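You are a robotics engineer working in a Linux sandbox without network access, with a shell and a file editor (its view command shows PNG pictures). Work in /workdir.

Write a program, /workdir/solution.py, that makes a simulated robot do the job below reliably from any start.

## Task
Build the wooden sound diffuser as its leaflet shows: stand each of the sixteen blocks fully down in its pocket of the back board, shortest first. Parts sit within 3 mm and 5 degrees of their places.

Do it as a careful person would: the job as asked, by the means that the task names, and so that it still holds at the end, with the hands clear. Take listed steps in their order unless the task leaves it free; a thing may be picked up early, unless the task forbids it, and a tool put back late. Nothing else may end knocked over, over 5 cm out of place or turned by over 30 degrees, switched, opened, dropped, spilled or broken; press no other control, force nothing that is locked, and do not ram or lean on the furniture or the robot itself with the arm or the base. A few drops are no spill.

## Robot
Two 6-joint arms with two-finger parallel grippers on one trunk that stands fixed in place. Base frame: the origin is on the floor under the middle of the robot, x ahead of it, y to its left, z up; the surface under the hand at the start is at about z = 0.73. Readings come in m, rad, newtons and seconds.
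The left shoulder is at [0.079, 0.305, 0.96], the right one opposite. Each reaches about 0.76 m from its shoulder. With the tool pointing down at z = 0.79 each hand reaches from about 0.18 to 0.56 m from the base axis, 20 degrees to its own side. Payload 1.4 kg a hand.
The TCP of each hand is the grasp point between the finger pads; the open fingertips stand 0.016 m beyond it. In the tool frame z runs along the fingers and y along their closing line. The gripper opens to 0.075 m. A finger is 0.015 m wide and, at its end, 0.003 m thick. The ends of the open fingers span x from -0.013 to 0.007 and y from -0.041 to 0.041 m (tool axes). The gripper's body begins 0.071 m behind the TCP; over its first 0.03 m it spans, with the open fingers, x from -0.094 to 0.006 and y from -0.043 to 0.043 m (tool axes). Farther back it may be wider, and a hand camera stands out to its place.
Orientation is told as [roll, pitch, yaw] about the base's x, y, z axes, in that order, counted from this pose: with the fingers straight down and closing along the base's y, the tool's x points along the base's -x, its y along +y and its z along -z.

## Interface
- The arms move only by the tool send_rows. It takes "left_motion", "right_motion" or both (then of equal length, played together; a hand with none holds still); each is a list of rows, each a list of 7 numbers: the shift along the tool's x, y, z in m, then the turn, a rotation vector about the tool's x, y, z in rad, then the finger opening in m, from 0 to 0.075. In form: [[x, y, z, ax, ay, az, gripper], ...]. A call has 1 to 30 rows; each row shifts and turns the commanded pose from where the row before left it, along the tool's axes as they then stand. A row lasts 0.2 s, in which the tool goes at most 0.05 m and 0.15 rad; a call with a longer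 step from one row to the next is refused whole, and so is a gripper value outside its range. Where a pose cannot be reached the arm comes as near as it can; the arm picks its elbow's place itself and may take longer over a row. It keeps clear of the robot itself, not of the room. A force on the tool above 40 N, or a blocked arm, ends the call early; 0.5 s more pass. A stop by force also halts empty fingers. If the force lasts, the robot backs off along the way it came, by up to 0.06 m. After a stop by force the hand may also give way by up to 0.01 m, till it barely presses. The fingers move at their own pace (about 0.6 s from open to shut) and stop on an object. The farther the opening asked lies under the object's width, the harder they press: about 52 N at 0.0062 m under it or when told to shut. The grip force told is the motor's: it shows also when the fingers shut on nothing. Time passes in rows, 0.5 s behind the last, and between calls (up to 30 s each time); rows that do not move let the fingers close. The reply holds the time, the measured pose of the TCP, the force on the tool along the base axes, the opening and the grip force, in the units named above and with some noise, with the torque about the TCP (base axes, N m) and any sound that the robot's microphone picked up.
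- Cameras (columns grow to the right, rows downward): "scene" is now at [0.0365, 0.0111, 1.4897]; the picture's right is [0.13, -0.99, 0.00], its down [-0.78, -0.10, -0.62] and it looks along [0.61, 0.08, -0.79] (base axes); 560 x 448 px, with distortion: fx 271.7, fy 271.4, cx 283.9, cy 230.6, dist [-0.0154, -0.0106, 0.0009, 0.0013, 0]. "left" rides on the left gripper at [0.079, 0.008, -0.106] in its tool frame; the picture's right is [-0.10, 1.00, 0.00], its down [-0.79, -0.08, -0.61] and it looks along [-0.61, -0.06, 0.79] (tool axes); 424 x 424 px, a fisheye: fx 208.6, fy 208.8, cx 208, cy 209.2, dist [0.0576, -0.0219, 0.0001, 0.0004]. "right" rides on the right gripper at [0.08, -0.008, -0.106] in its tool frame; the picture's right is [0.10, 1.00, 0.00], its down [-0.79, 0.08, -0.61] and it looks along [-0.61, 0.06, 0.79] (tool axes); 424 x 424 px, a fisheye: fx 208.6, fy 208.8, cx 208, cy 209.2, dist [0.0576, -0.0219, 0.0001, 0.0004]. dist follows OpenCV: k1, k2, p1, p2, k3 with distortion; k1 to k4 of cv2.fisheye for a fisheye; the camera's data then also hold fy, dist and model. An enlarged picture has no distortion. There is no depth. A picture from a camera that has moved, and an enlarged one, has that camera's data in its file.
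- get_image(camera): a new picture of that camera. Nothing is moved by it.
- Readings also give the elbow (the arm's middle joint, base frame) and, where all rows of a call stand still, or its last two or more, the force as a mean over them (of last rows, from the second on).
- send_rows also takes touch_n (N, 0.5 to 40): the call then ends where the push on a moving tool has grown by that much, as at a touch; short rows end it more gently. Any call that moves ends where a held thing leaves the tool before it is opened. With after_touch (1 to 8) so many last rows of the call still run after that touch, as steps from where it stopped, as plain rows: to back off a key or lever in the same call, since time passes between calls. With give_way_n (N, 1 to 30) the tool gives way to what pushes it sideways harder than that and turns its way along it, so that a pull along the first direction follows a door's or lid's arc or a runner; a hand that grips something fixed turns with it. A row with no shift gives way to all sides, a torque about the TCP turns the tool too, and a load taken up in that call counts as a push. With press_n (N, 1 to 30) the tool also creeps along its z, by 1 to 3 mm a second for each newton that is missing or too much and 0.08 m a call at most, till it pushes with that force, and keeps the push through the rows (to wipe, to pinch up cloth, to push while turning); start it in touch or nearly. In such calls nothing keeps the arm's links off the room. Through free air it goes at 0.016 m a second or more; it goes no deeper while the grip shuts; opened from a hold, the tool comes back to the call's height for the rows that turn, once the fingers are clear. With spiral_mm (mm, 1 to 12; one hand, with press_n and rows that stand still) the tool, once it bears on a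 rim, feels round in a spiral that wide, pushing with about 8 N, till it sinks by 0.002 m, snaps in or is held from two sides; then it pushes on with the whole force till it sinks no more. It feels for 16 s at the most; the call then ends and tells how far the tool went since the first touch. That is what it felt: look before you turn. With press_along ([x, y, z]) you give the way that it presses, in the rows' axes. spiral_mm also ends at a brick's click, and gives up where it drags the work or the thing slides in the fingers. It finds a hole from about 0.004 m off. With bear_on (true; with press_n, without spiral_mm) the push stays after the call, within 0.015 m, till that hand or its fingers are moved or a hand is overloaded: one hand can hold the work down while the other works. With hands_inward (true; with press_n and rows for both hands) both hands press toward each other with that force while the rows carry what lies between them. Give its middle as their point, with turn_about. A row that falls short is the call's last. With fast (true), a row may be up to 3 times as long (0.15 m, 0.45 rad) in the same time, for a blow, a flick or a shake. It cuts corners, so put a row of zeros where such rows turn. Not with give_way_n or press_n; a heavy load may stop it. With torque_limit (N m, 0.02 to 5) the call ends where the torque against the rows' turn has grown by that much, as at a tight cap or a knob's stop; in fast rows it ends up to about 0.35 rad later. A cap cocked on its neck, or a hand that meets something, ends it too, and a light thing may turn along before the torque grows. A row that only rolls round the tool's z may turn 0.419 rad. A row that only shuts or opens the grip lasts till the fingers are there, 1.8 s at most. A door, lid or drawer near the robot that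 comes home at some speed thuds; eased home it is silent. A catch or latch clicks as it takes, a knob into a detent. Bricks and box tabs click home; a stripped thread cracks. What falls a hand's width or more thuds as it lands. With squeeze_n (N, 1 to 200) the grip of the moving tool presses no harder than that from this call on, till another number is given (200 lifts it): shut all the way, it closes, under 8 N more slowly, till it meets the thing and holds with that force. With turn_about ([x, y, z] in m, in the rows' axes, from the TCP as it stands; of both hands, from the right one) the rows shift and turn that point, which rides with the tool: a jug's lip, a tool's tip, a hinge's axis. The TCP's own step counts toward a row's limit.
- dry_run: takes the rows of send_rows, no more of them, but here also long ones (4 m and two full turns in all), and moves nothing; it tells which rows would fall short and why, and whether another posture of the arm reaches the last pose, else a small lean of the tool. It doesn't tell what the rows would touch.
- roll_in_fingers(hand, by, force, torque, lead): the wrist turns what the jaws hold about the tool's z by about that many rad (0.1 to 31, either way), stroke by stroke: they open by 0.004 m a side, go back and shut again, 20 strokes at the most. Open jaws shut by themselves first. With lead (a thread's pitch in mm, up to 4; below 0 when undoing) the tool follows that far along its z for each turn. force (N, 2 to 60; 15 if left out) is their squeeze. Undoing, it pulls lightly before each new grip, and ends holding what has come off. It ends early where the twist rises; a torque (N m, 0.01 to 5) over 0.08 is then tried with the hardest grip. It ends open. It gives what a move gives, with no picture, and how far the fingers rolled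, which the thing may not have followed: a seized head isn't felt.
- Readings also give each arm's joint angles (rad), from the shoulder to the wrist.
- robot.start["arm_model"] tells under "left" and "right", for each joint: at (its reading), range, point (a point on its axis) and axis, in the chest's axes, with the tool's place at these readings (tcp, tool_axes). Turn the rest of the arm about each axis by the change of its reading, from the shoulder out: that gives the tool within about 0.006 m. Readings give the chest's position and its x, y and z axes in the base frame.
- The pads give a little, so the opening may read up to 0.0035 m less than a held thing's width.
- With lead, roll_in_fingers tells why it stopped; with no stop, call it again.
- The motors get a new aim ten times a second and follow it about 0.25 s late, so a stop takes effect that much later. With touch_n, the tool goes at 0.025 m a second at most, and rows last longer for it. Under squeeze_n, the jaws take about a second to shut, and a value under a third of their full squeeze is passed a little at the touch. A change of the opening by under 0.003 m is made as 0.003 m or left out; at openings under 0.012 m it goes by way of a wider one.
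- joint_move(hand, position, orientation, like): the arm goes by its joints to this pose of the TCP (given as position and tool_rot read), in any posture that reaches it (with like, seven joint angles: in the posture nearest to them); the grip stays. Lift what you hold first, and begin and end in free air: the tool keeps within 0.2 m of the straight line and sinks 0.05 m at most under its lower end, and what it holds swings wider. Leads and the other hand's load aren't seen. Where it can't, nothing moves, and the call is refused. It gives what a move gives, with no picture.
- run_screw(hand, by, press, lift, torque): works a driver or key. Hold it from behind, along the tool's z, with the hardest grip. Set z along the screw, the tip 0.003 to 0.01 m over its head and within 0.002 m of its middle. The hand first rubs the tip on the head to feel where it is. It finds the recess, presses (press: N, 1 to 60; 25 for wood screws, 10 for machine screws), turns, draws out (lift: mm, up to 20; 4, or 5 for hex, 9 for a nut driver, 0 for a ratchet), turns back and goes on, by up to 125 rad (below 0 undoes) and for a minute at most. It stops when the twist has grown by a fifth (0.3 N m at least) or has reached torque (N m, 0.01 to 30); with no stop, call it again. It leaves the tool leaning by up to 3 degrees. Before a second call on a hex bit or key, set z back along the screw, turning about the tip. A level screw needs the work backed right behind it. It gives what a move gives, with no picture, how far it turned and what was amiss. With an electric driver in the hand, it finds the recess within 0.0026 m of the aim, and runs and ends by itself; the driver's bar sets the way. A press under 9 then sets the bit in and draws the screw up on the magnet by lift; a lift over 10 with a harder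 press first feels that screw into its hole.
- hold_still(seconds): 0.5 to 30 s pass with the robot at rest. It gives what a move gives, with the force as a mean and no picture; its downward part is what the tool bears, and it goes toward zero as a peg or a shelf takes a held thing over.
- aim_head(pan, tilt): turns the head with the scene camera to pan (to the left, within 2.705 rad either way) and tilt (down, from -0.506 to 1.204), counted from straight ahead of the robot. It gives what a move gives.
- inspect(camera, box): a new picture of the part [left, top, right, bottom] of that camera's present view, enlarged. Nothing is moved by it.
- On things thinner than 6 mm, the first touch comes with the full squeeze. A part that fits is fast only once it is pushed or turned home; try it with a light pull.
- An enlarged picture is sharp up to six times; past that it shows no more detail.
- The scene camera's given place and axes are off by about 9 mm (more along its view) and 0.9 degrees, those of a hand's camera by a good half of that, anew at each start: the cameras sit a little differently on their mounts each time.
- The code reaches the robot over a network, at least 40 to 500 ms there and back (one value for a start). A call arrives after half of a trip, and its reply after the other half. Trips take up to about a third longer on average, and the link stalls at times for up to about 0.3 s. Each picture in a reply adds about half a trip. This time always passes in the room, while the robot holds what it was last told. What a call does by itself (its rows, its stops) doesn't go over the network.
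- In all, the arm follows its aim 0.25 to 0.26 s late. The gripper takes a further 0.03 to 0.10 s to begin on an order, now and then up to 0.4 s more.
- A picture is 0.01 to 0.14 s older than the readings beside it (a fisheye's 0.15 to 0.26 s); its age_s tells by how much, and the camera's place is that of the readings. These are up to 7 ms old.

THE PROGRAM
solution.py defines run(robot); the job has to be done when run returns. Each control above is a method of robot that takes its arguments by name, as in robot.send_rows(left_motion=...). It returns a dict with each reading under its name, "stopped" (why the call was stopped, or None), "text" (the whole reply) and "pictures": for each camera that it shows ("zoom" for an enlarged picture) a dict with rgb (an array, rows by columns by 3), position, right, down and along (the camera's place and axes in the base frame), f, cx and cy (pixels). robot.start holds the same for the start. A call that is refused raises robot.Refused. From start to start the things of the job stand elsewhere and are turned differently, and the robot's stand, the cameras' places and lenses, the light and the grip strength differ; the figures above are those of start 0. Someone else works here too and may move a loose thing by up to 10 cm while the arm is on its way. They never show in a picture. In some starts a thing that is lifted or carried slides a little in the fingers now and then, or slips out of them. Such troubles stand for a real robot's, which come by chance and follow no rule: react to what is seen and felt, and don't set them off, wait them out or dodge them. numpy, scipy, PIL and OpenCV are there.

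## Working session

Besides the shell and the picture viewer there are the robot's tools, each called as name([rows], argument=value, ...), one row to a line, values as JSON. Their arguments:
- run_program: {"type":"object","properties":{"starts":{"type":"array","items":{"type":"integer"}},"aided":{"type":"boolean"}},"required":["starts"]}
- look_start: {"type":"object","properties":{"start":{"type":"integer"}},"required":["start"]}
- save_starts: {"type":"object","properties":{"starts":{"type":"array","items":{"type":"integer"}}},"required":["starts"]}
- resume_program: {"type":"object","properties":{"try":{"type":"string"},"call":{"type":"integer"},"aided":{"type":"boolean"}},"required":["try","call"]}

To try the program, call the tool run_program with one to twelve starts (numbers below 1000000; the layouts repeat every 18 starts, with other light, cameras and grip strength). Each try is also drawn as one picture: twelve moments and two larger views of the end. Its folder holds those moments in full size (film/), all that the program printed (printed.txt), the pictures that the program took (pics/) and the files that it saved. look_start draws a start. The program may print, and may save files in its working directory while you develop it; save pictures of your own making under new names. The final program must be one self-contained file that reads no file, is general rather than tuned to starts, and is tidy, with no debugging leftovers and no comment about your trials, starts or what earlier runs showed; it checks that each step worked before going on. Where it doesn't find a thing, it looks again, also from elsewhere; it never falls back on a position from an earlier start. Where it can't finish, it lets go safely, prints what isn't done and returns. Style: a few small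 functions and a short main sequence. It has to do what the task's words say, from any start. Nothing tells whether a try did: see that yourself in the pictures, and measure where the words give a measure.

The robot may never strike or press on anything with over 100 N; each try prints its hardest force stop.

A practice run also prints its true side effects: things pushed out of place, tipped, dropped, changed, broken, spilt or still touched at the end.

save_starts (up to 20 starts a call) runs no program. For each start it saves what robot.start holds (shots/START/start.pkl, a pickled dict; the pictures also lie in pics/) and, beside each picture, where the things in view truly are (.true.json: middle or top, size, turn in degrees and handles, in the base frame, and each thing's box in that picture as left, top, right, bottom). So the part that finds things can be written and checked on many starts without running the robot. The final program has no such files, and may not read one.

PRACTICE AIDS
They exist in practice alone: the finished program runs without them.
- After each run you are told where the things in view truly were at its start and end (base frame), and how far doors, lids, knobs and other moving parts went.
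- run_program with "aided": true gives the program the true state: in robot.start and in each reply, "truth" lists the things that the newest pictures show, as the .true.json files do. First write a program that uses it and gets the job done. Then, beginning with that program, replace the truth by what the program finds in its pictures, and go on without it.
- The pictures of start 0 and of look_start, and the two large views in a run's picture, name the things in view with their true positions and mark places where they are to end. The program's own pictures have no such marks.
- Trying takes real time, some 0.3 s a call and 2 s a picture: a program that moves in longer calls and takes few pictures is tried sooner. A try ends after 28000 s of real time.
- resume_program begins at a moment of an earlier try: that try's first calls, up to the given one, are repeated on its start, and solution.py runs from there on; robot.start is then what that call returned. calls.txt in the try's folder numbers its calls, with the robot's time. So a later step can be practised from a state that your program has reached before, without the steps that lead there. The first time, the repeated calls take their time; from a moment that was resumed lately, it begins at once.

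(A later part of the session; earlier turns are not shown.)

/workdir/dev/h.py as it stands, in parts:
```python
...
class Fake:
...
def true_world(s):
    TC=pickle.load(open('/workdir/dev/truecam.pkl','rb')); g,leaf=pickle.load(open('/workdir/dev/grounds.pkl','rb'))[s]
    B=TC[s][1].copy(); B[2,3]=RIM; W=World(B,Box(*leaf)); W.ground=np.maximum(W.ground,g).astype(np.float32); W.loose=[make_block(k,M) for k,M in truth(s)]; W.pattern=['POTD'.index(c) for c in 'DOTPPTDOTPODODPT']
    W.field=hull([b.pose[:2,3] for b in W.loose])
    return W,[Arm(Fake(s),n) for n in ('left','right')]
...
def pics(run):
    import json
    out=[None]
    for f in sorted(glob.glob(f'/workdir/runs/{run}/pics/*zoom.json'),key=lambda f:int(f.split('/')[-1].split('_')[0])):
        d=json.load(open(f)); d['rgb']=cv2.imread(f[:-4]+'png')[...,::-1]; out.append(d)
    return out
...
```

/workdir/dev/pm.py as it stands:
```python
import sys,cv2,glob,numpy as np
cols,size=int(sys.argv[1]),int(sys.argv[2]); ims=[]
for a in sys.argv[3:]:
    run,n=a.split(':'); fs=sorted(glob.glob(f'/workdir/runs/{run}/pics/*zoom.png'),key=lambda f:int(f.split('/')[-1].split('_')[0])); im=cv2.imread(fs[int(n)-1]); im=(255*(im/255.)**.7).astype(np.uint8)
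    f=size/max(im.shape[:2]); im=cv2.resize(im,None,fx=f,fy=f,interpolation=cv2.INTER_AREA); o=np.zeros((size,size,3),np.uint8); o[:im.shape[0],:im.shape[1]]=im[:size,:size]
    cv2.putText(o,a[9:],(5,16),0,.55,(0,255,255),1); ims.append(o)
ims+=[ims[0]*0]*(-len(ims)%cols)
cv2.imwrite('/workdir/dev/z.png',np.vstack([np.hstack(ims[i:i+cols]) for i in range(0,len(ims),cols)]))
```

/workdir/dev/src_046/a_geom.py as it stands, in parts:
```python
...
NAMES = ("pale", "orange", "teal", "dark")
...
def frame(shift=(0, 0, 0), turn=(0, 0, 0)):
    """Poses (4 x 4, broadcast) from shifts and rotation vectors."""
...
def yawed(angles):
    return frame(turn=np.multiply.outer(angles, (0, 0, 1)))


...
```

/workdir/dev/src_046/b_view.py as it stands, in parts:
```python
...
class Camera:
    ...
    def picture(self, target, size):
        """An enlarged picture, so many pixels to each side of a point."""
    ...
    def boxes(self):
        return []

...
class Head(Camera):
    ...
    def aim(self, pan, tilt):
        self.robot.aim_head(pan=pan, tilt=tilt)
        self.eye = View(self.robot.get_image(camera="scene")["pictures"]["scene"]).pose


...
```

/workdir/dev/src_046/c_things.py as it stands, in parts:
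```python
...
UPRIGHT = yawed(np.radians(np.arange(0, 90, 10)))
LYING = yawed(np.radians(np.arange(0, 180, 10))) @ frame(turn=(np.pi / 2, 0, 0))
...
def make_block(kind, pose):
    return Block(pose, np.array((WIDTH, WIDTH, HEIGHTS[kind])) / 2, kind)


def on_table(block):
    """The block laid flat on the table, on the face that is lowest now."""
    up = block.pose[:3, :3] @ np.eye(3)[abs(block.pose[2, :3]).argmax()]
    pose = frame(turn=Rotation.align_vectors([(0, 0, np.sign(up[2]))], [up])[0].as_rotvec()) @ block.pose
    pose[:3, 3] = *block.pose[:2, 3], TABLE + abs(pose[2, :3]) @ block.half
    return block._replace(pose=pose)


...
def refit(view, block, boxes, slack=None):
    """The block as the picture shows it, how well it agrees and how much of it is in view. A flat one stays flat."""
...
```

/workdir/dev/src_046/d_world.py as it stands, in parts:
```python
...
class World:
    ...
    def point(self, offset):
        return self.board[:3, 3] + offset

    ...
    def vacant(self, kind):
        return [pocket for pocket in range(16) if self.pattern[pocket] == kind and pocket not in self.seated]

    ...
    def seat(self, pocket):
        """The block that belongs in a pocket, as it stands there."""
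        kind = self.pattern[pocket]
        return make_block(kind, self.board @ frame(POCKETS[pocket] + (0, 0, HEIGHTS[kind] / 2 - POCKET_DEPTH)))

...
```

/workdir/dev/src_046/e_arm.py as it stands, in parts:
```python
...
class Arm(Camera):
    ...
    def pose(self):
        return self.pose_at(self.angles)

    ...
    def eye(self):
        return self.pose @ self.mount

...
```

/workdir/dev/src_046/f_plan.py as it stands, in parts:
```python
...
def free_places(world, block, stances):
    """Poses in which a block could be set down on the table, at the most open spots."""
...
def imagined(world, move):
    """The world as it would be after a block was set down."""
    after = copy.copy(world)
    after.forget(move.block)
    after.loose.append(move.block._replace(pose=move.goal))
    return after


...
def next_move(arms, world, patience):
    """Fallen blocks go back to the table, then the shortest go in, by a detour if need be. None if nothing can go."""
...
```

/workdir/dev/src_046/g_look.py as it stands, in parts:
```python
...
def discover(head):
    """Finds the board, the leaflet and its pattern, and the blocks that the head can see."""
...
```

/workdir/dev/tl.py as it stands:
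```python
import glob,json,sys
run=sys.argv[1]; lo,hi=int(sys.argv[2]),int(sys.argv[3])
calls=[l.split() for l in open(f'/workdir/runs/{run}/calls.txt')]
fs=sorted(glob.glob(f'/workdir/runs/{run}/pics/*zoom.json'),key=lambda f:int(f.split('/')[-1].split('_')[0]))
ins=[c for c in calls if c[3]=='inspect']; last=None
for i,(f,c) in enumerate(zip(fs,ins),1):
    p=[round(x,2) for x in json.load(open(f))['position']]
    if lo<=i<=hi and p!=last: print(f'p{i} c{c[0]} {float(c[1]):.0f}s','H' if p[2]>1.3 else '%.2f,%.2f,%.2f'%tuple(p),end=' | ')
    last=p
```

```bash
cd /workdir/dev && python pm.py 3 480 047_start640:5 047_start640:14 047_start640:15 047_start640:16 047_start640:48 047_start640:68; cat ../src/b_view.py
```

```text
# ---------------------------------------------------------------- pictures

class View:
    """An enlarged picture with its camera's pose. The gains take the camera's cast out of its colours."""

    def __init__(self, picture, gains=1):
        rgb = cv2.GaussianBlur(picture["rgb"].astype(np.float32), (0, 0), 0.7)
        root = np.sqrt(rgb + 10)
        self.rgb, self.tone = rgb * np.float32(gains), 3 * root - 2 * root.mean(2, keepdims=True)
        self.focal, self.centre = picture["f"], np.array((picture["cx"], picture["cy"]))
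        axes = Rotation.from_matrix(np.column_stack([picture[key] for key in ("right", "down", "along")]))
        self.pose = frame(picture["position"], axes.as_rotvec())

    def pixels(self, points):
        seen = apply(inv(self.pose), points)
        return self.centre + self.focal * seen[..., :2] / np.maximum(seen[..., 2:], 0.01)

    def sample(self, image, pixels):
        spots = pixels.reshape(-1, 2).astype(np.float32)
        padded = np.resize(spots, (len(spots) // 512 + 1, 512, 2))
        values = cv2.remap(image, padded, None, cv2.INTER_LINEAR, borderMode=cv2.BORDER_CONSTANT)
        return values.reshape(-1, *image.shape[2:])[:len(spots)].reshape(pixels.shape[:-1] + image.shape[2:])

    def colours(self, points):
        return self.sample(self.rgb, self.pixels(points))

    def blank(self, image, boxes):
        """Clears the image where these boxes show."""
        for box in boxes:
            corners = apply(box.pose, CORNERS * (box.half + 0.002))
            if apply(inv(self.pose), corners)[:, 2].min() > 0.01:
                cv2.fillConvexPoly(image, cv2.convexHull(self.pixels(corners).clip(-9999, 9999).astype(np.int32)), 0)
        return image

    def shows(self, points, boxes=()):
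        """Which points lie in the picture and behind none of the boxes."""
        pixels = self.pixels(points)
        shown = ((pixels > 3) & (pixels < np.array(self.rgb.shape[1::-1]) - 4)).all(-1)
        for box in boxes:
            back = inv(box.pose)
            eye = apply(back, self.pose[:3, 3])
            ray = apply(back, points) - eye + 1e-9
            one, other = (-box.half - eye) / ray, (box.half - eye) / ray
            enters, leaves = np.minimum(one, other).max(-1), np.maximum(one, other).min(-1)
            shown &= (enters > leaves) | (enters > 1) | (leaves < 0)
        return shown

    def scale(self, point):
        """Pixels to a metre at that point."""
        return self.focal / norm(point - self.pose[:3, 3])

    def change(self, before):
        """How much each part of a fixed camera's picture has changed, from 0 to 1."""
        change = self.tone - before.tone
        change -= cv2.GaussianBlur(change, (0, 0), 0.035 * self.focal)
        change = norm(change, axis=2) / 3
        return np.clip(change - np.median(change), 0, 1)

    def scan(self, edges, poses, blur, weights=1.0, boxes=()):
        """How well the picture's edges run along the model's, for each of many poses."""
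        gx, gy = (cv2.Sobel(self.tone, -1, *order, scale=0.125) for order in ((1, 0), (0, 1)))
        field = np.dstack([(gx * gx - gy * gy).sum(2), (2 * gx * gy).sum(2)])
        field /= (gx * gx + gy * gy).sum(2, keepdims=True) + 0.15
        field = cv2.GaussianBlur(self.blank(field, boxes), (0, 0), blur * self.scale(poses[:, :3, 3].mean(0)))
        scores = []
        for part in np.array_split(poses, len(poses) * len(edges) // 200000 + 1):
            ends = self.pixels(apply(part, edges))
            along = (ends[:, :, 1] - ends[:, :, 0]) @ (1, 1j) + 1e-6
            scores.append(-(self.sample(field, ends.mean(2)) @ (1, 1j) * along.conj() / along).real)
        return (np.concatenate(scores) * weights).mean(1)

    def measure(self, edges, signs, reach):
        """The normal of each piece of edge, the nearest edge in the picture and its strength."""
        ends = self.pixels(edges)
        along = ends[:, 1] - ends[:, 0]
        normal = along[:, ::-1] * (-1, 1) / (norm(along, axis=1, keepdims=True) + 1e-9)
        steps = np.arange(-int(reach) - 3, int(reach) + 4)
        line = ends[:, None, 0] + np.linspace(0, 1, 7)[:, None] * along[:, None]
        profile = self.sample(self.tone, line[:, :, None] + steps[:, None] * normal[:, None, None]).mean(1)
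        slope = profile[:, 2:] - profile[:, :-2]
        strength = norm(slope, axis=2) * np.where(slope.sum(2) * signs[:, None] >= 0, 1, 0.1)
        before, middle, after, steps = strength[:, :-2], strength[:, 1:-1], strength[:, 2:], steps[2:-2]
        merit = ((middle >= before) & (middle > after)) * np.minimum(middle, 1.5 + 0.2 * middle)
        best = np.arange(len(edges)), (merit * np.exp(-1.4 * (steps / reach) ** 2)).argmax(1)
        bend = np.minimum(before + after - 2 * middle, -1e-6)
        offset = steps[best[1]] + np.clip(0.5 * (before - after) / bend, -0.5, 0.5)[best]
        return normal, ends.mean(1) + offset[:, None] * normal, merit[best]

    def fit(self, edges, pose, slack, reach, signs=0):
        """Draws the model's edges onto the picture's. Gives its pose and which of the pieces agree."""
        if not len(edges):
            return pose, np.zeros(0, bool)
        guess, middles, prior = pose, edges.mean(1), np.diag(1 / np.square(slack))
        for span in np.geomspace(max(reach * self.scale(apply(pose, middles.mean(0))), 2), 2, 5):
            normal, target, strength = self.measure(apply(pose, edges), signs + np.zeros(len(edges)), span)
            for _ in range(3):
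                to_camera = inv(self.pose) @ pose
                seen = apply(to_camera, middles)
                miss = ((target - self.pixels(apply(pose, middles))) * normal).sum(1)
                rate = np.c_[normal, -(normal * seen[:, :2]).sum(1) / seen[:, 2]] * self.focal / seen[:, 2:]
                rate = rate @ to_camera[:3, :3]
                rate = np.c_[rate, np.cross(middles, rate)]
                weight = np.minimum(strength, 1) ** 2 / ((span / 4) ** 2 + miss ** 2 / 2)
                step = np.linalg.solve(rate.T * weight @ rate + prior,
                                       rate.T @ (weight * miss) + prior @ twist(inv(pose) @ guess))
                pose = pose @ frame(step[:3], step[3:])
        return pose, (abs(miss) < 0.8 + 0.0003 * self.focal / seen[:, 2]) & (strength > 0.35)

    def locate(self, edges, poses, slack, reach, signs=0, boxes=()):
        """The pose in which a model fits best, from a coarse set of poses, and its share of agreeing edges."""
        fits = []
        for pose in poses[np.argsort(-self.scan(edges, poses, reach / 3))[:6]]:
            shown = self.shows(apply(pose, edges), boxes).all(1)
            pose, agree = self.fit(edges[shown], pose, slack, reach, (signs + np.zeros(len(edges)))[shown])
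            fits.append((pose, agree.sum() / max(len(agree), len(edges) / 2)))
        return max(fits, key=lambda fit: fit[1])

    def register(self, edges, signs, centre, spread):
        """Corrects the camera's pose by edges whose place is known, if the picture bears them out."""
        if len(edges) < 12:
            return False
        shifts = np.linspace(-spread, spread, 2 * int(spread / 0.003) + 1)
        poses = frame(centre + grid(shifts, shifts, (-spread / 2, 0, spread / 2)))
        pose, score = self.locate(edges - centre, poses, np.repeat((0.004, 0.012), 3), min(spread, 0.006), signs)
        self.score = score  #DBG
        if score > 0.4:
            self.pose = frame(centre) @ inv(pose) @ self.pose
        return score > 0.4


class Camera:
    """A camera whose pose is known as its eye."""

    def __init__(self, robot, name):
        self.robot, self.name, self.lens, self.gains = robot, name, robot.start["pictures"][name], 1

    def picture(self, target, size):
        """An enlarged picture, so many pixels to each side of a point."""
        x, y, z = apply(inv(self.eye), np.array(target))
        spread = 1 / z if self.name == "scene" else np.arctan2(np.hypot(x, y), z) / np.hypot(x, y)
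        middle = (self.lens["cx"], self.lens["cy"]) + self.lens["f"] * spread * np.array((x, y))
        full = np.array(self.lens["rgb"].shape[1::-1])
        half = size * full / full[0]
        middle = np.clip(middle, half, full - half)
        reply = self.robot.inspect(camera=self.name, box=[int(edge) for edge in np.r_[middle - half, middle + half]])
        keep(self.name, reply)  #DBG
        view = View(reply["pictures"]["zoom"], self.gains)
        view.pose = self.eye
        view.n = _N[0]  #DBG
        return view

    def boxes(self):
        return []

    def close_up(self, target):
        return self.picture(target, np.clip(0.11 * self.lens["f"] / norm(target - self.eye[:3, 3]), 48, 150))


class Head(Camera):
    def __init__(self, robot):
        super().__init__(robot, "scene")
        self.eye = None

    def aim(self, pan, tilt):
        self.robot.aim_head(pan=pan, tilt=tilt)
        self.eye = View(self.robot.get_image(camera="scene")["pictures"]["scene"]).pose


def placings(xs, ys, z, yaws):
    return (frame(grid(xs, ys, [z]))[:, None] @ yawed(yaws)).reshape(-1, 4, 4)
```

View /workdir/dev/z.png

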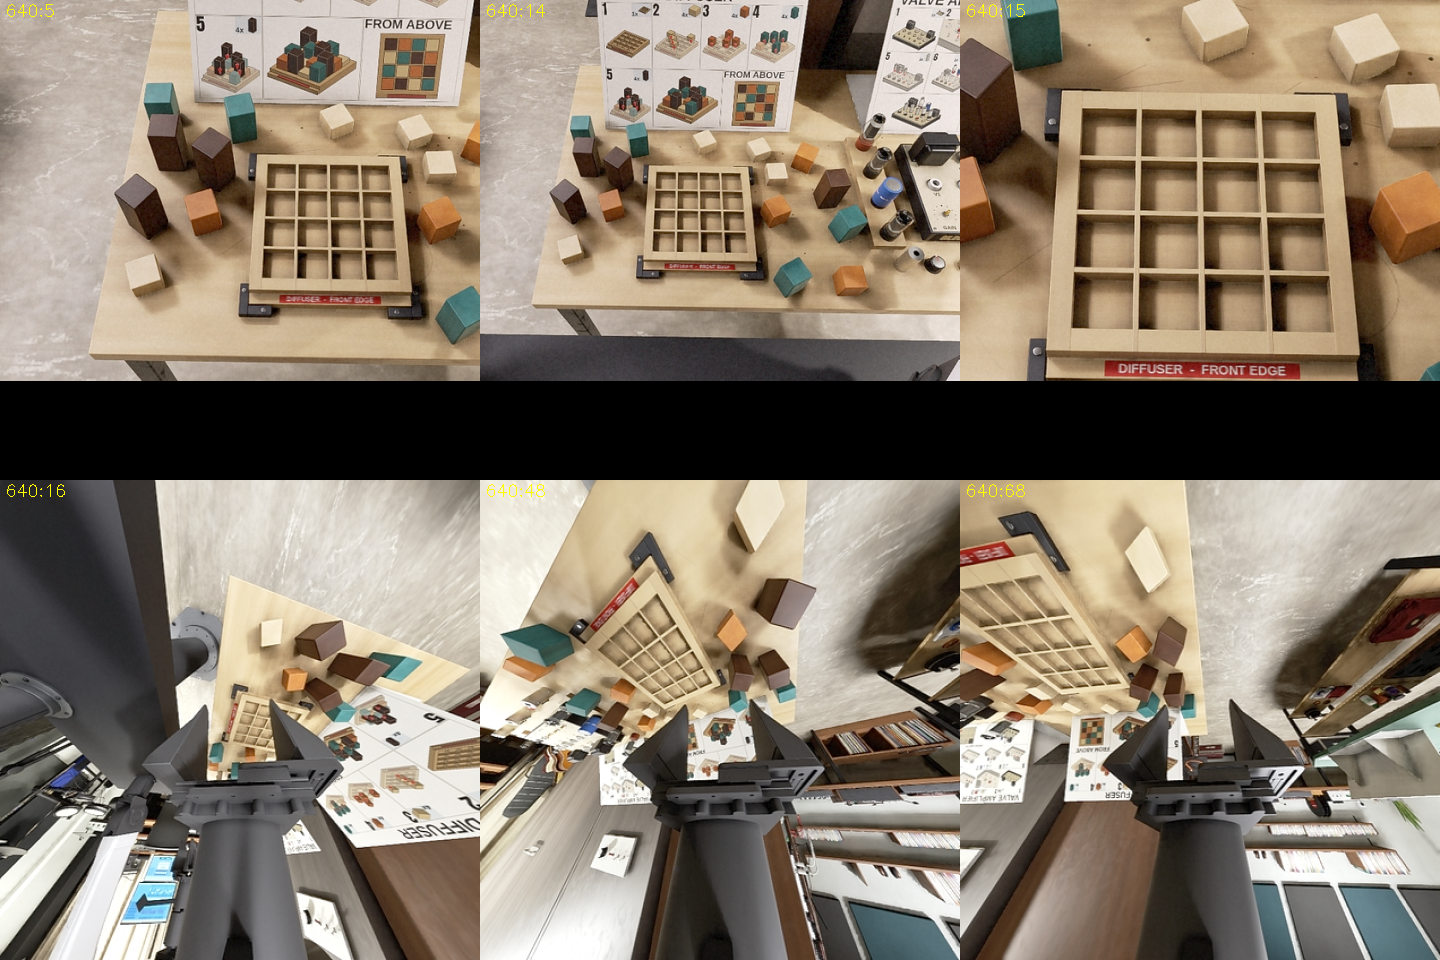

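```bash
cd /workdir/dev && cat > rp.py <<'EOF'
from h import *
def keep(*a): pass
def audit(*a): return ''
class Replay:
    def __init__(s,run,at=1):
        s.P=pics(run); s.i=at; s.start=Fake(0).start
    def aim_head(s,**k): pass
    def get_image(s,camera): return {'pictures':{camera:s.P[s.i]}}
    def inspect(s,**k): s.i+=1; return {'pictures':{'zoom':s.P[s.i-1]}}
def first(run):
    R=Replay(run); head=Head(R); head.aim(0,1); return R,head,discover(head)
def tell(W,v=None):
    for b in sorted(W.loose,key=lambda b:b.kind):
        print(NAMES[b.kind],b.pose[:3,3],'' if v is None else '%.2f %.2f %.2f'%refit(v,b,W.boxes(b))[1:])
if __name__=='__main__':
    for run in sys.argv[1:]:
        R,head,W=first(run); R.i=7; v=head.picture(W.point(0),100); print(run,head.gains); tell(W,v)
EOF
python rp.py 047_start640 047_start652
```

```text
Traceback (most recent call last):
  File "/workdir/dev/rp.py", line 17, in <module>
    R,head,W=first(run); R.i=7; v=head.picture(W.point(0),100); print(run,head.gains); tell(W,v)
             ~~~~~^^^^^
  File "/workdir/dev/rp.py", line 11, in first
    R=Replay(run); head=Head(R); head.aim(0,1); return R,head,discover(head)
                                                              ~~~~~~~~^^^^^^
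  File "<string>", line 1239, in discover
  File "<string>", line 1221, in locate_board
  File "<string>", line 264, in picture
NameError: name 'keep' is not defined
```

```bash
cd /workdir/dev && cat >> h.py <<'EOF'
def keep(*a): pass
def audit(*a): return ''
def state(*a): pass
EOF
python rp.py 047_start640 047_start652
```

```text
047_start640 [0.743 0.723 0.653]
pale [ 0.579 -0.167  0.745] 0.85 1.00 0.85
pale [ 0.516 -0.198  0.745] 0.85 1.00 0.85
pale [0.339 0.207 0.745] 0.74 1.00 0.74
pale [ 0.598 -0.049  0.745] 0.82 1.00 0.82
orange [ 0.422 -0.185  0.755] 0.90 1.00 0.90
orange [ 0.283 -0.302  0.755] 0.90 1.00 0.90
orange [ 0.552 -0.263  0.755] 0.87 0.88 0.87
teal [ 0.284 -0.197  0.765] 0.87 1.00 0.87
teal [0.604 0.217 0.765] 0.85 0.72 0.85
teal [0.585 0.097 0.765] 0.84 1.00 0.84
teal [ 0.391 -0.317  0.765] 0.87 1.00 0.87
dark [0.424 0.218 0.775] 0.87 1.00 0.87
dark [0.53  0.196 0.775] 0.86 1.00 0.86
dark [0.502 0.128 0.775] 0.82 0.97 0.82
dark [0.441 0.144 0.775] 0.55 0.88 0.55
047_start652 [0.978 0.999 1.049]
pale [0.316 0.109 0.745] 0.85 1.00 0.85
pale [0.475 0.173 0.745] 0.74 1.00 0.74
pale [ 0.478 -0.218  0.745] 0.77 1.00 0.77
pale [ 0.345 -0.199  0.745] 0.77 1.00 0.77
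orange [0.489 0.005 0.755] 0.90 0.88 0.90
orange [0.384 0.116 0.755] 0.79 1.00 0.79
teal [ 0.478 -0.091  0.765] 0.79 1.00 0.79
teal [0.478 0.09  0.765] 0.87 1.00 0.87
teal [ 0.254 -0.212  0.765] 0.87 1.00 0.87
teal [ 0.506 -0.307  0.765] 0.83 1.00 0.83
dark [0.388 0.181 0.775] 0.87 1.00 0.87
dark [0.234 0.139 0.775] 0.90 1.00 0.90
dark [ 0.412 -0.27   0.775] 0.85 1.00 0.85
dark [ 0.248 -0.337  0.775] 0.82 1.00 0.82
```

```bash
cd /workdir && python dev/tl.py 047_start652 14 420 | tr '|' '\n' | awk '{printf "%s %s %s|",$1,$3,$4}' | cut -c1-4200
```

```text
p14 35s H|p16 39s 0.27,0.18,1.04|p18 49s 0.29,-0.28,1.04|p21 54s 0.28,-0.38,1.02|p23 62s 0.27,0.18,1.04|p25 71s 0.28,-0.29,1.04|p27 77s 0.29,-0.25,1.01|p29 83s 0.22,0.48,1.14|p30 85s 0.22,0.36,1.13|p31 87s 0.22,0.42,1.13|p32 90s 0.35,0.48,1.09|p33 92s 0.34,0.36,1.08|p34 94s 0.34,0.42,1.08|p35 100s 0.22,-0.46,1.14|p36 102s 0.23,-0.35,1.14|p37 104s 0.23,-0.41,1.13|p38 107s 0.35,-0.47,1.09|p39 109s 0.35,-0.35,1.08|p40 111s 0.35,-0.41,1.09|p41 118s 0.43,-0.30,0.94|p42 122s 0.43,-0.30,0.88|p43 128s 0.43,-0.31,0.87|p44 132s 0.28,-0.12,0.89|p46 134s 0.28,-0.12,0.88|p47 141s 0.28,-0.12,0.86|p48 146s 0.29,-0.12,0.90|p49 153s H|p51 157s 0.33,-0.29,0.96|p52 160s 0.34,-0.29,0.88|p53 167s 0.33,-0.29,0.88|p54 171s 0.27,-0.17,0.90|p56 173s 0.27,-0.17,0.88|p57 181s 0.26,-0.17,0.87|p58 187s 0.27,-0.16,0.91|p59 194s H|p61 198s 0.41,0.11,0.96|p62 200s 0.41,0.11,0.89|p63 209s 0.41,0.11,0.88|p64 215s 0.20,-0.03,0.91|p66 217s 0.20,-0.03,0.89|p67 229s 0.20,-0.03,0.91|p69 232s 0.20,-0.03,0.89|p70 240s 0.20,-0.03,0.88|p71 245s 0.20,-0.03,0.92|p72 252s H|p74 259s 0.41,0.06,0.95|p75 262s 0.41,0.05,0.88|p76 268s 0.41,0.05,0.87|p77 273s 0.35,-0.09,0.91|p79 276s 0.35,-0.08,0.88|p80 288s 0.35,-0.08,0.86|p81 294s 0.35,-0.08,0.90|p82 301s H|p84 306s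 0.39,0.22,0.95|p85 309s 0.39,0.22,0.89|p86 315s 0.38,0.22,0.88|p87 319s 0.38,0.08,0.94|p89 322s 0.38,0.08,0.91|p90 332s 0.38,0.08,0.89|p91 337s 0.38,0.08,0.93|p92 344s H|p94 348s 0.31,0.01,0.99|p95 354s H|p96 359s 0.32,-0.08,0.99|p98 366s 0.22,0.48,1.14|p99 369s 0.22,0.35,1.13|p100 371s 0.23,0.42,1.13|p101 373s 0.35,0.48,1.08|p102 376s 0.34,0.36,1.08|p103 377s 0.34,0.42,1.08|p104 383s 0.22,-0.47,1.14|p105 386s 0.23,-0.35,1.14|p106 387s 0.23,-0.41,1.13|p107 390s 0.36,-0.47,1.09|p108 392s 0.35,-0.35,1.08|p109 394s 0.35,-0.41,1.08|p110 403s 0.39,0.10,0.90|p111 405s 0.39,0.10,0.87|p112 412s 0.39,0.10,0.86|p113 416s 0.37,0.21,0.87|p115 432s H|p117 437s 0.49,0.12,0.95|p118 440s 0.49,0.11,0.89|p119 447s 0.48,0.12,0.88|p120 450s 0.38,0.08,0.91|p122 452s 0.39,0.08,0.89|p123 466s 0.39,0.08,0.87|p124 472s 0.39,0.08,0.91|p125 479s H|p127 492s 0.19,-0.28,0.96|p128 494s 0.19,-0.28,0.92|p129 500s 0.19,-0.28,0.91|p130 504s 0.23,-0.29,0.90|p132 518s H|p134 522s 0.18,-0.24,0.99|p135 524s 0.17,-0.24,0.94|p136 531s 0.16,-0.25,0.94|p137 536s 0.35,-0.16,0.97|p139 539s 0.36,-0.15,0.94|p140 549s 0.36,-0.15,0.92|p141 555s 0.36,-0.16,0.96|p142 561s H|p144 570s 0.16,-0.38,0.96|p145 572s 0.16,-0.37,0.94|p146 578s 0.16,-0.37,0.93|p147 581s 0.22,-0.26,0.92|p149 596s H|p151 602s 0.13,-0.38,0.97|p152 605s 0.12,-0.37,0.92|p153 611s 0.13,-0.38,0.93|p154 621s 0.26,-0.05,0.96|p156 625s 0.26,-0.06,0.92|p157 635s 0.26,-0.06,0.90|p158 641s 0.26,-0.06,0.94|p159 647s H|p161 654s 0.37,0.20,0.95|p162 656s 0.37,0.20,0.89|p164 672s 0.22,0.07,0.88|p166 687s H|p168 693s 0.23,0.07,0.96|p169 696s 0.23,0.07,0.89|p171 710s 0.35,0.20,0.88|p173 727s H|p175 733s 0.35,0.22,0.94|p176 736s 0.36,0.22,0.87|p178 744s 0.38,0.22,0.86|p180 761s H|p182 767s 0.37,0.21,0.96|p183 770s 0.38,0.20,0.90|p184 776s 0.38,0.21,0.89|p185 785s 0.23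,0.07,0.88|p186 785s 0.22,0.07,0.88|p187 800s H|p189 806s 0.23,0.07,0.95|p190 808s 0.23,0.07,0.89|p192 823s 0.35,0.20,0.89|p194 840s H|p196 846s 0.35,0.20,0.95|p197 849s 0.35,0.20,0.89|p198 855s 0.35,0.20,0.88|p199 857s 0.37,0.21,0.87|p201 873s H|p203 880s 0.37,0.21,0.95|p204 882s 0.38,0.21,0.90|p205 888s 0.38,0.20,0.89|p206 897s 0.23,0.07,0.88|p208 913s H|p210 918s 0.23,0.07,0.96|p211 921s 0.23,0.07,0.89|p213 936s 0.35,0.20,0.88|p215 952s H|p217 959s 0.35,0.21,0.94|p218 962s 0.36,0.21,0.87|p219 968s 0.36,0.22,0.87|p220 970s 0.38,0.22,0.86|p222 986s H|p224 993s 0.37,0.21,0.95|p225 996s 0.38,0.21,0.90|p226 1002s 0.38,0.21,0.89|p227 1011s 0.23,0.07,0.88|p229 1026s H|p231 1032s 0.23,0.07,0.96|p232 1035s 0.23,0.07,0.89|p234 1050s 0.35,0.20,0.88|p236 1066s H|p238 1072s 0.35,0.22,0.94|p239 1075s 0.36,0.22,0.87|p240 1081s 0.35,0.22,0.87|p241 1083s 0.37,0.22,0.85|p243 1100s H|p245 1106s 0.37,0.20,0.95|p246 1109s 0.38,0.20,0.90|p247 1115s 0.38,0.20,0.89|p248 1123s 0.22,0.07,0.88|p250 1139s H|p252 1145s 0.22,0.07,0.95|p253 1147s 0.23,0.07,0.90|p254 1153s 0.23,0.07,0.89|p255 1162s 0.35,0.21,0.88|p257 1178s H|p259 1185s 0.35,0.21,0.94|p260 1188s 0.35,0.2
```

```bash
cd /workdir/dev && R=047_start652; python pm.py 4 340 $R:82 $R:85 $R:87 $R:91 $R:93 $R:94 $R:97 $R:111 $R:161 $R:169 $R:176 $R:183
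```

```text
(no output)
```

View /workdir/dev/z.png

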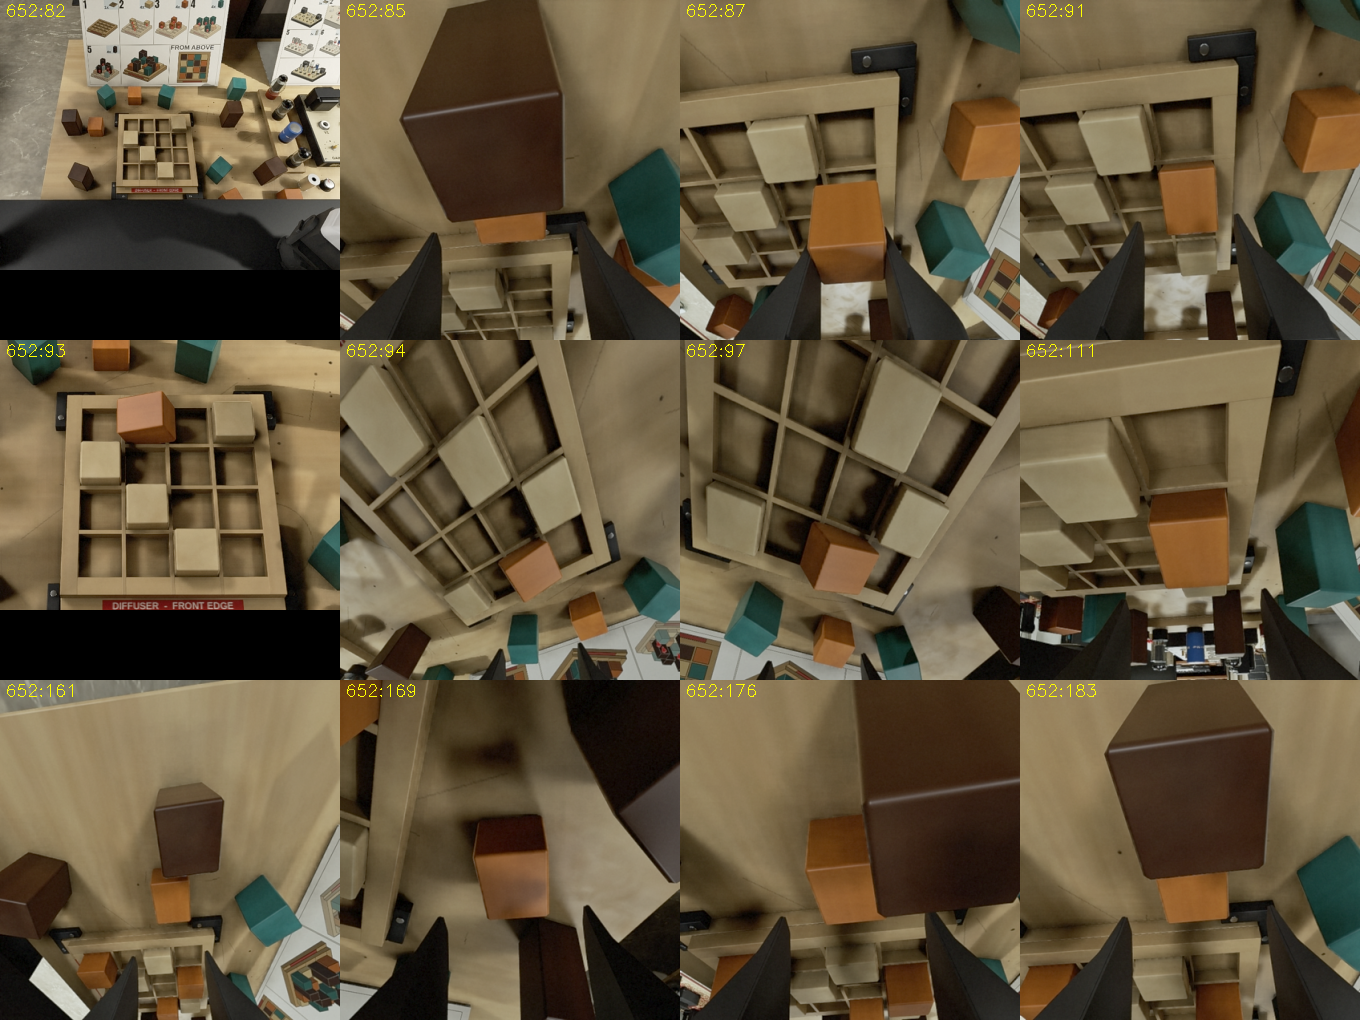

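```bash
cd /workdir/dev && R=047_start652; python pm.py 5 280 $R:86 $R:88 $R:89 $R:90 $R:112 $R:114 $R:162 $R:163 $R:165 $R:170 $R:172 $R:177 $R:179 $R:184 $R:186; sed -n '/^1[5-9][0-9] /p' ../runs/$R/calls.txt | head -0
```

```text
(no output)
```

View /workdir/dev/z.png

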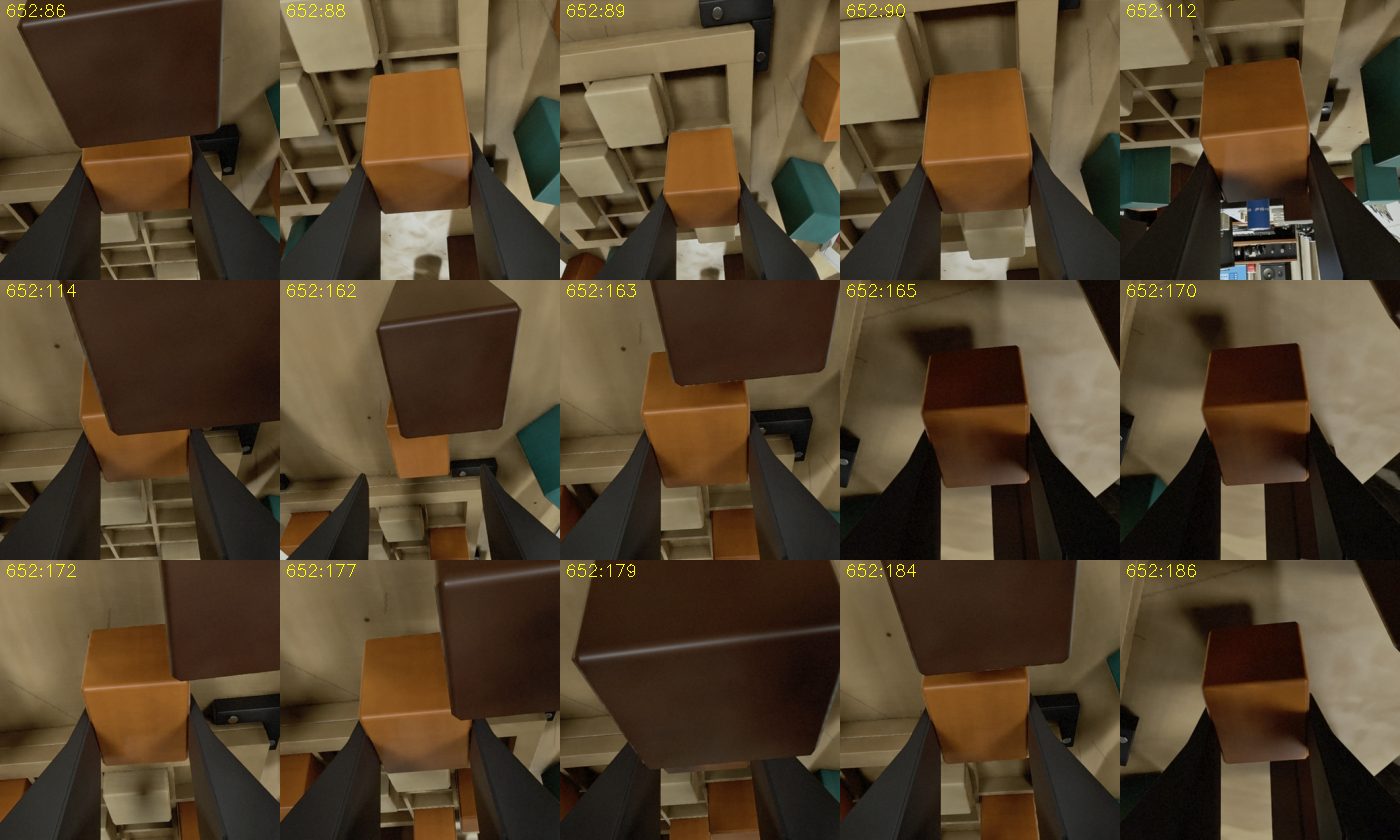

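```bash
cd /workdir/dev && R=047_start652; python pm.py 4 350 $R:89 $R:90 $R:91 $R:93; cat > e652.py <<'EOF'
from h import *
W,arms=true_world(4)
def B(k,x,y,yaw,ly=False): 
    b=make_block(k,frame((x,y,0))@yawed(np.radians(yaw))@(frame(turn=(np.pi/2,0,0)) if ly else np.eye(4))); return on_table(b)
W.loose=[B(1,.354,.113,0,True),B(2,.477,-.085,156),B(2,.504,-.301,82),B(2,.324,-.285,0),B(2,.477,.094,132),B(3,.291,-.206,120),B(3,.387,.185,-88),B(3,.234,.143,-19),B(3,.411,-.264,1)]
for p in range(16):
    if W.pattern[p]==0 or W.pattern[p]==1 and p!=9: W.seated[p]=W.seat(p)
if __name__=='__main__':
    print(W.board[:3,3],W.vacant(1),W.seat(W.vacant(1)[0]).pose[:3,3])
    b=W.loose[0]
    print([p[0][:2,3].round(3).tolist() for p in free_places(W,b,UPRIGHT[::3])])
    print([p[0][:2,3].round(3).tolist() for p in free_places(W,b,LYING[::3])])
    for i in range(5):
        t=time.time(); m=next_move(arms,W,False); print(NAMES[m.block.kind],m.arm.name,'%.1f'%m.cost,m.block.pose[:2,3],'->',m.goal[:2,3],m.goal[:3,2],m.pocket,'%.0fs'%(time.time()-t))
        if m.pocket is not None: break
        W=imagined(W,m)
EOF
python e652.py
```

```text
Traceback (most recent call last):
  File "/workdir/dev/e652.py", line 9, in <module>
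    print(W.board[:3,3],W.vacant(1),W.seat(W.vacant(1)[0]).pose[:3,3])
                                           ~~~~~~~~~~~^^^
IndexError: list index out of range
```

View /workdir/dev/z.png

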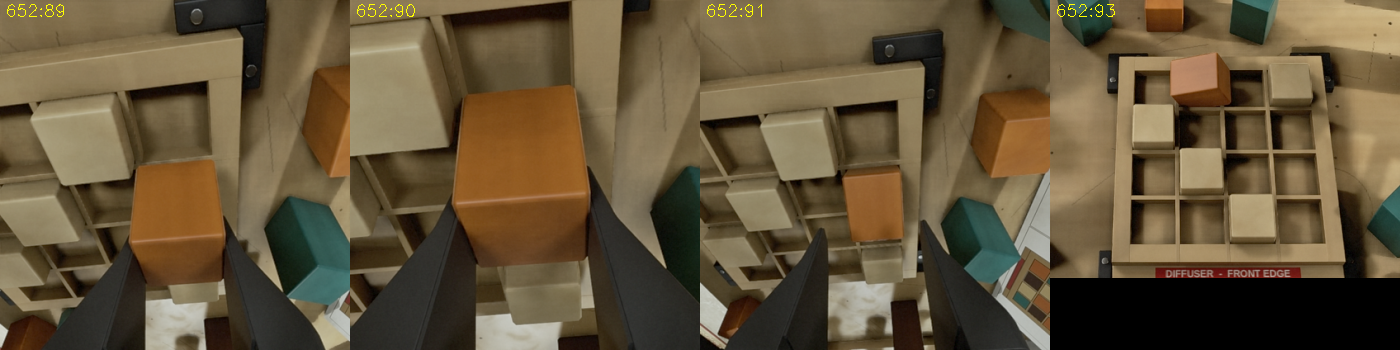

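```bash
cd /workdir && python dev/tl.py 047_start646 120 330 | tr '|' '\n' | awk '{printf "%s %s %s|",$1,$3,$4}' | cut -c1-3000
```

```text
p120 539s 0.33,-0.32,0.86|p122 555s H|p124 558s 0.31,-0.23,0.95|p125 561s 0.31,-0.24,0.91|p126 567s 0.31,-0.24,0.90|p127 571s 0.40,-0.13,0.95|p129 576s 0.40,-0.13,0.91|p130 584s 0.40,-0.13,0.89|p131 589s 0.40,-0.13,0.93|p132 596s H|p134 599s 0.38,0.11,0.95|p135 602s 0.38,0.11,0.90|p137 615s 0.34,0.02,0.95|p139 620s 0.34,0.02,0.91|p140 640s 0.34,0.02,0.89|p141 646s 0.34,0.02,0.94|p142 652s H|p144 656s 0.32,-0.41,0.93|p145 658s 0.32,-0.41,0.89|p147 671s 0.42,-0.08,0.94|p149 675s 0.42,-0.08,0.89|p150 684s 0.42,-0.08,0.88|p151 689s 0.42,-0.08,0.92|p152 696s H|p154 700s 0.37,-0.19,0.92|p155 702s 0.37,-0.19,0.89|p156 711s 0.37,-0.19,0.88|p157 718s 0.50,-0.16,0.95|p159 724s 0.50,-0.15,0.88|p160 736s 0.50,-0.15,0.87|p161 742s 0.50,-0.15,0.91|p162 748s H|p164 753s 0.50,0.08,0.91|p165 756s 0.50,0.09,0.87|p166 762s 0.51,0.09,0.86|p167 781s H|p169 786s 0.39,0.03,0.96|p170 791s H|p171 796s 0.37,-0.07,0.95|p173 805s 0.27,0.19,1.04|p174 814s 0.28,-0.29,1.04|p183 828s 0.27,0.22,1.01|p192 840s 0.28,-0.31,1.03|p193 847s 0.35,0.13,1.00|p196 857s 0.35,-0.23,1.01|p204 869s 0.34,0.25,1.01|p213 877s 0.34,-0.35,1.02|p215 884s 0.30,0.20,1.05|p216 890s 0.30,-0.30,1.06|p217 895s 0.23,0.46,1.13|p218 898s 0.23,0.34,1.12|p219 899s 0.23,0.40,1.12|p220 902s 0.36,0.46,1.08|p221 904s 0.35,0.34,1.07|p222 906s 0.35,0.40,1.08|p223 912s 0.22,-0.48,1.14|p224 914s 0.23,-0.37,1.14|p225 916s 0.23,-0.43,1.14|p226 919s 0.35,-0.49,1.09|p227 921s 0.35,-0.37,1.09|p228 923s 0.35,-0.43,1.08|p229 932s 0.38,-0.07,0.96|p230 934s 0.39,-0.06,0.93|p231 942s 0.38,-0.06,0.92|p232 955s H|p235 960s 0.39,0.01,0.96|p237 970s 0.27,0.19,1.03|p238 979s 0.28,-0.29,1.04|p247 993s 0.28,0.22,1.02|p256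 1006s 0.28,-0.32,1.03|p257 1013s 0.35,0.13,1.01|p262 1024s 0.35,-0.23,1.01|p271 1037s 0.34,0.25,1.01|p280 1045s 0.35,-0.35,1.02|p282 1052s 0.30,0.20,1.04|p283 1058s 0.30,-0.30,1.06|p284 1063s 0.22,0.46,1.13|p285 1066s 0.22,0.34,1.12|p286 1067s 0.23,0.40,1.12|p287 1070s 0.36,0.45,1.07|p288 1072s 0.35,0.34,1.07|p289 1074s 0.35,0.40,1.08|p290 1080s 0.23,-0.49,1.14|p291 1082s 0.23,-0.36,1.14|p292 1084s 0.23,-0.43,1.14|p293 1087s 0.35,-0.49,1.09|p294 1090s 0.35,-0.37,1.09|p295 1091s 0.35,-0.43,1.09|p296 1096s H|p299 1101s 0.40,-0.00,0.96|p301 1111s 0.39,-0.12,0.96|p302 1120s 0.28,0.19,1.03|p303 1129s 0.28,-0.29,1.04|p312 1143s 0.28,0.21,1.02|p321 1156s 0.28,-0.31,1.03|p322 1164s 0.35,0.13,1.01|p325 1173s 0.35,-0.23,1.02|  |
```

```bash
cd /workdir/dev && R=047_start646; python pm.py 4 340 $R:162 $R:165 $R:166 $R:167 $R:169 $R:171 $R:229 $R:230 $R:231 $R:233 $R:235 $R:299; awk '$2>755 && $2<785' ../runs/$R/calls.txt | tr '\n' ';'; awk '$2>928 && $2<960' ../runs/$R/calls.txt | tr '\n' ';'
```

```text
483 755.4 s send_rows;484 755.5 s inspect;485 758.2 s send_rows;486 759.8 s send_rows;487 761.8 s send_rows;488 761.9 s inspect;489 768.4 s send_rows;490 769.2 s joint_move;491 770.4 s send_rows;492 772.8 s send_rows;493 775.4 s send_rows;494 780.0 s send_rows;495 780.9 s joint_move;496 780.9 s inspect;497 781.2 s inspect;610 931.6 s send_rows;611 931.6 s inspect;612 933.8 s send_rows;613 933.9 s inspect;614 936.1 s send_rows;615 938.7 s send_rows;616 940.3 s send_rows;617 942.3 s send_rows;618 942.4 s inspect;619 943.1 s send_rows;620 943.9 s joint_move;621 945.2 s send_rows;622 946.8 s send_rows;623 949.6 s send_rows;624 953.8 s send_rows;625 954.6 s joint_move;626 954.7 s inspect;627 954.9 s inspect;628 955.3 s inspect;
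```

View /workdir/dev/z.png

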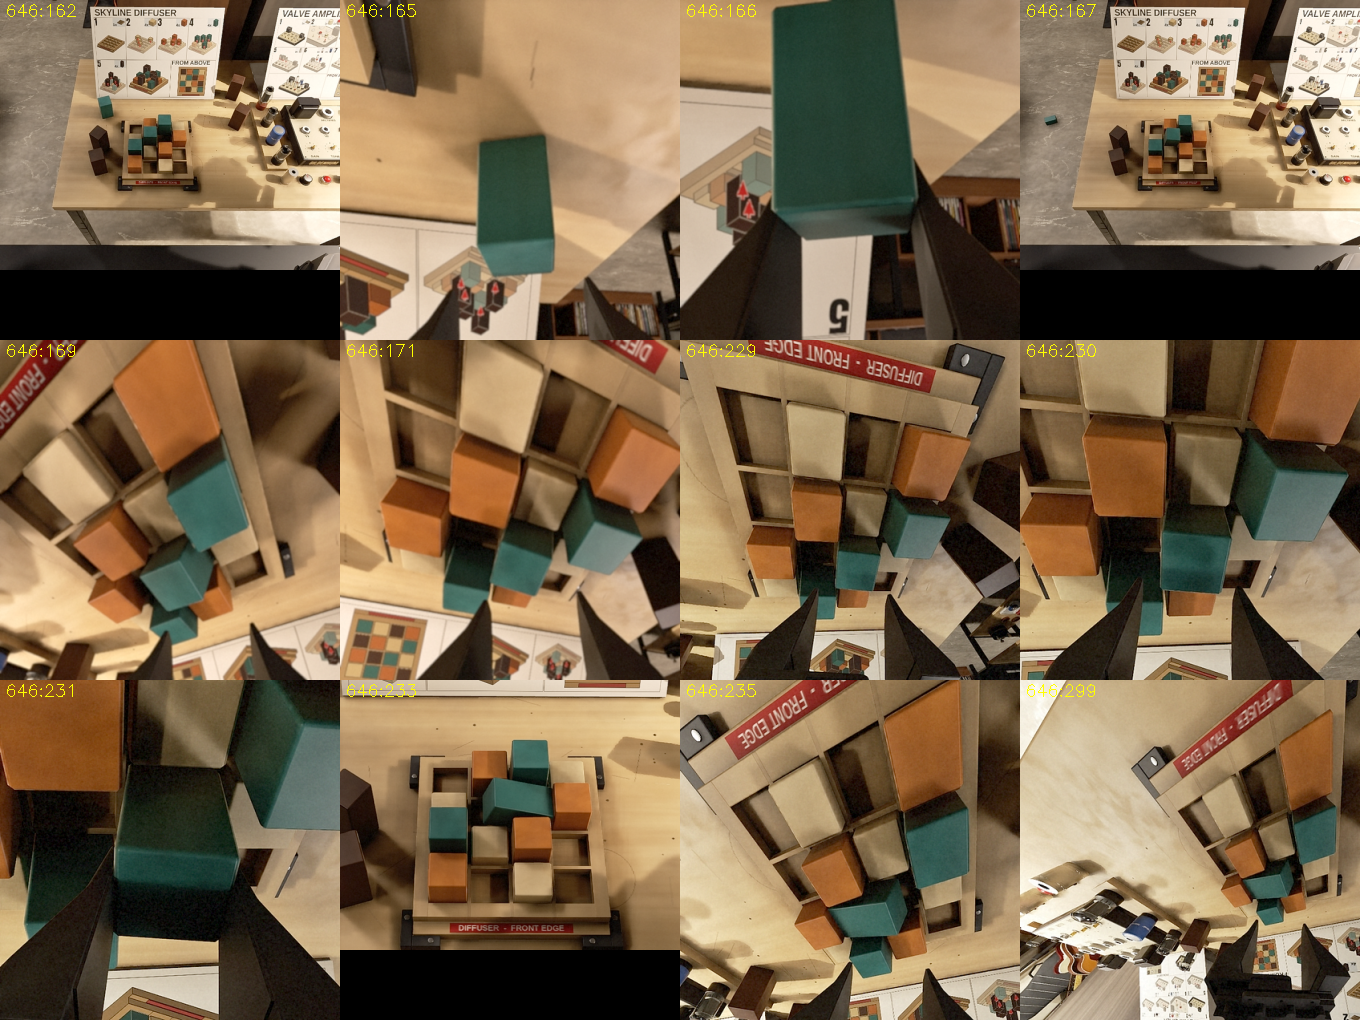

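```bash
cd /workdir/dev && R=047_start646; python pm.py 3 460 $R:163 $R:168 $R:170; ls ../runs/$R/film | tr '\n' ' '
```

```text
00_0s.png 01_45s.png 02_94s.png 03_151s.png 04_242s.png 05_378s.png 06_521s.png 07_685s.png 08_848s.png 09_1043s.png 10_1288s.png 11_1538s.png 
```

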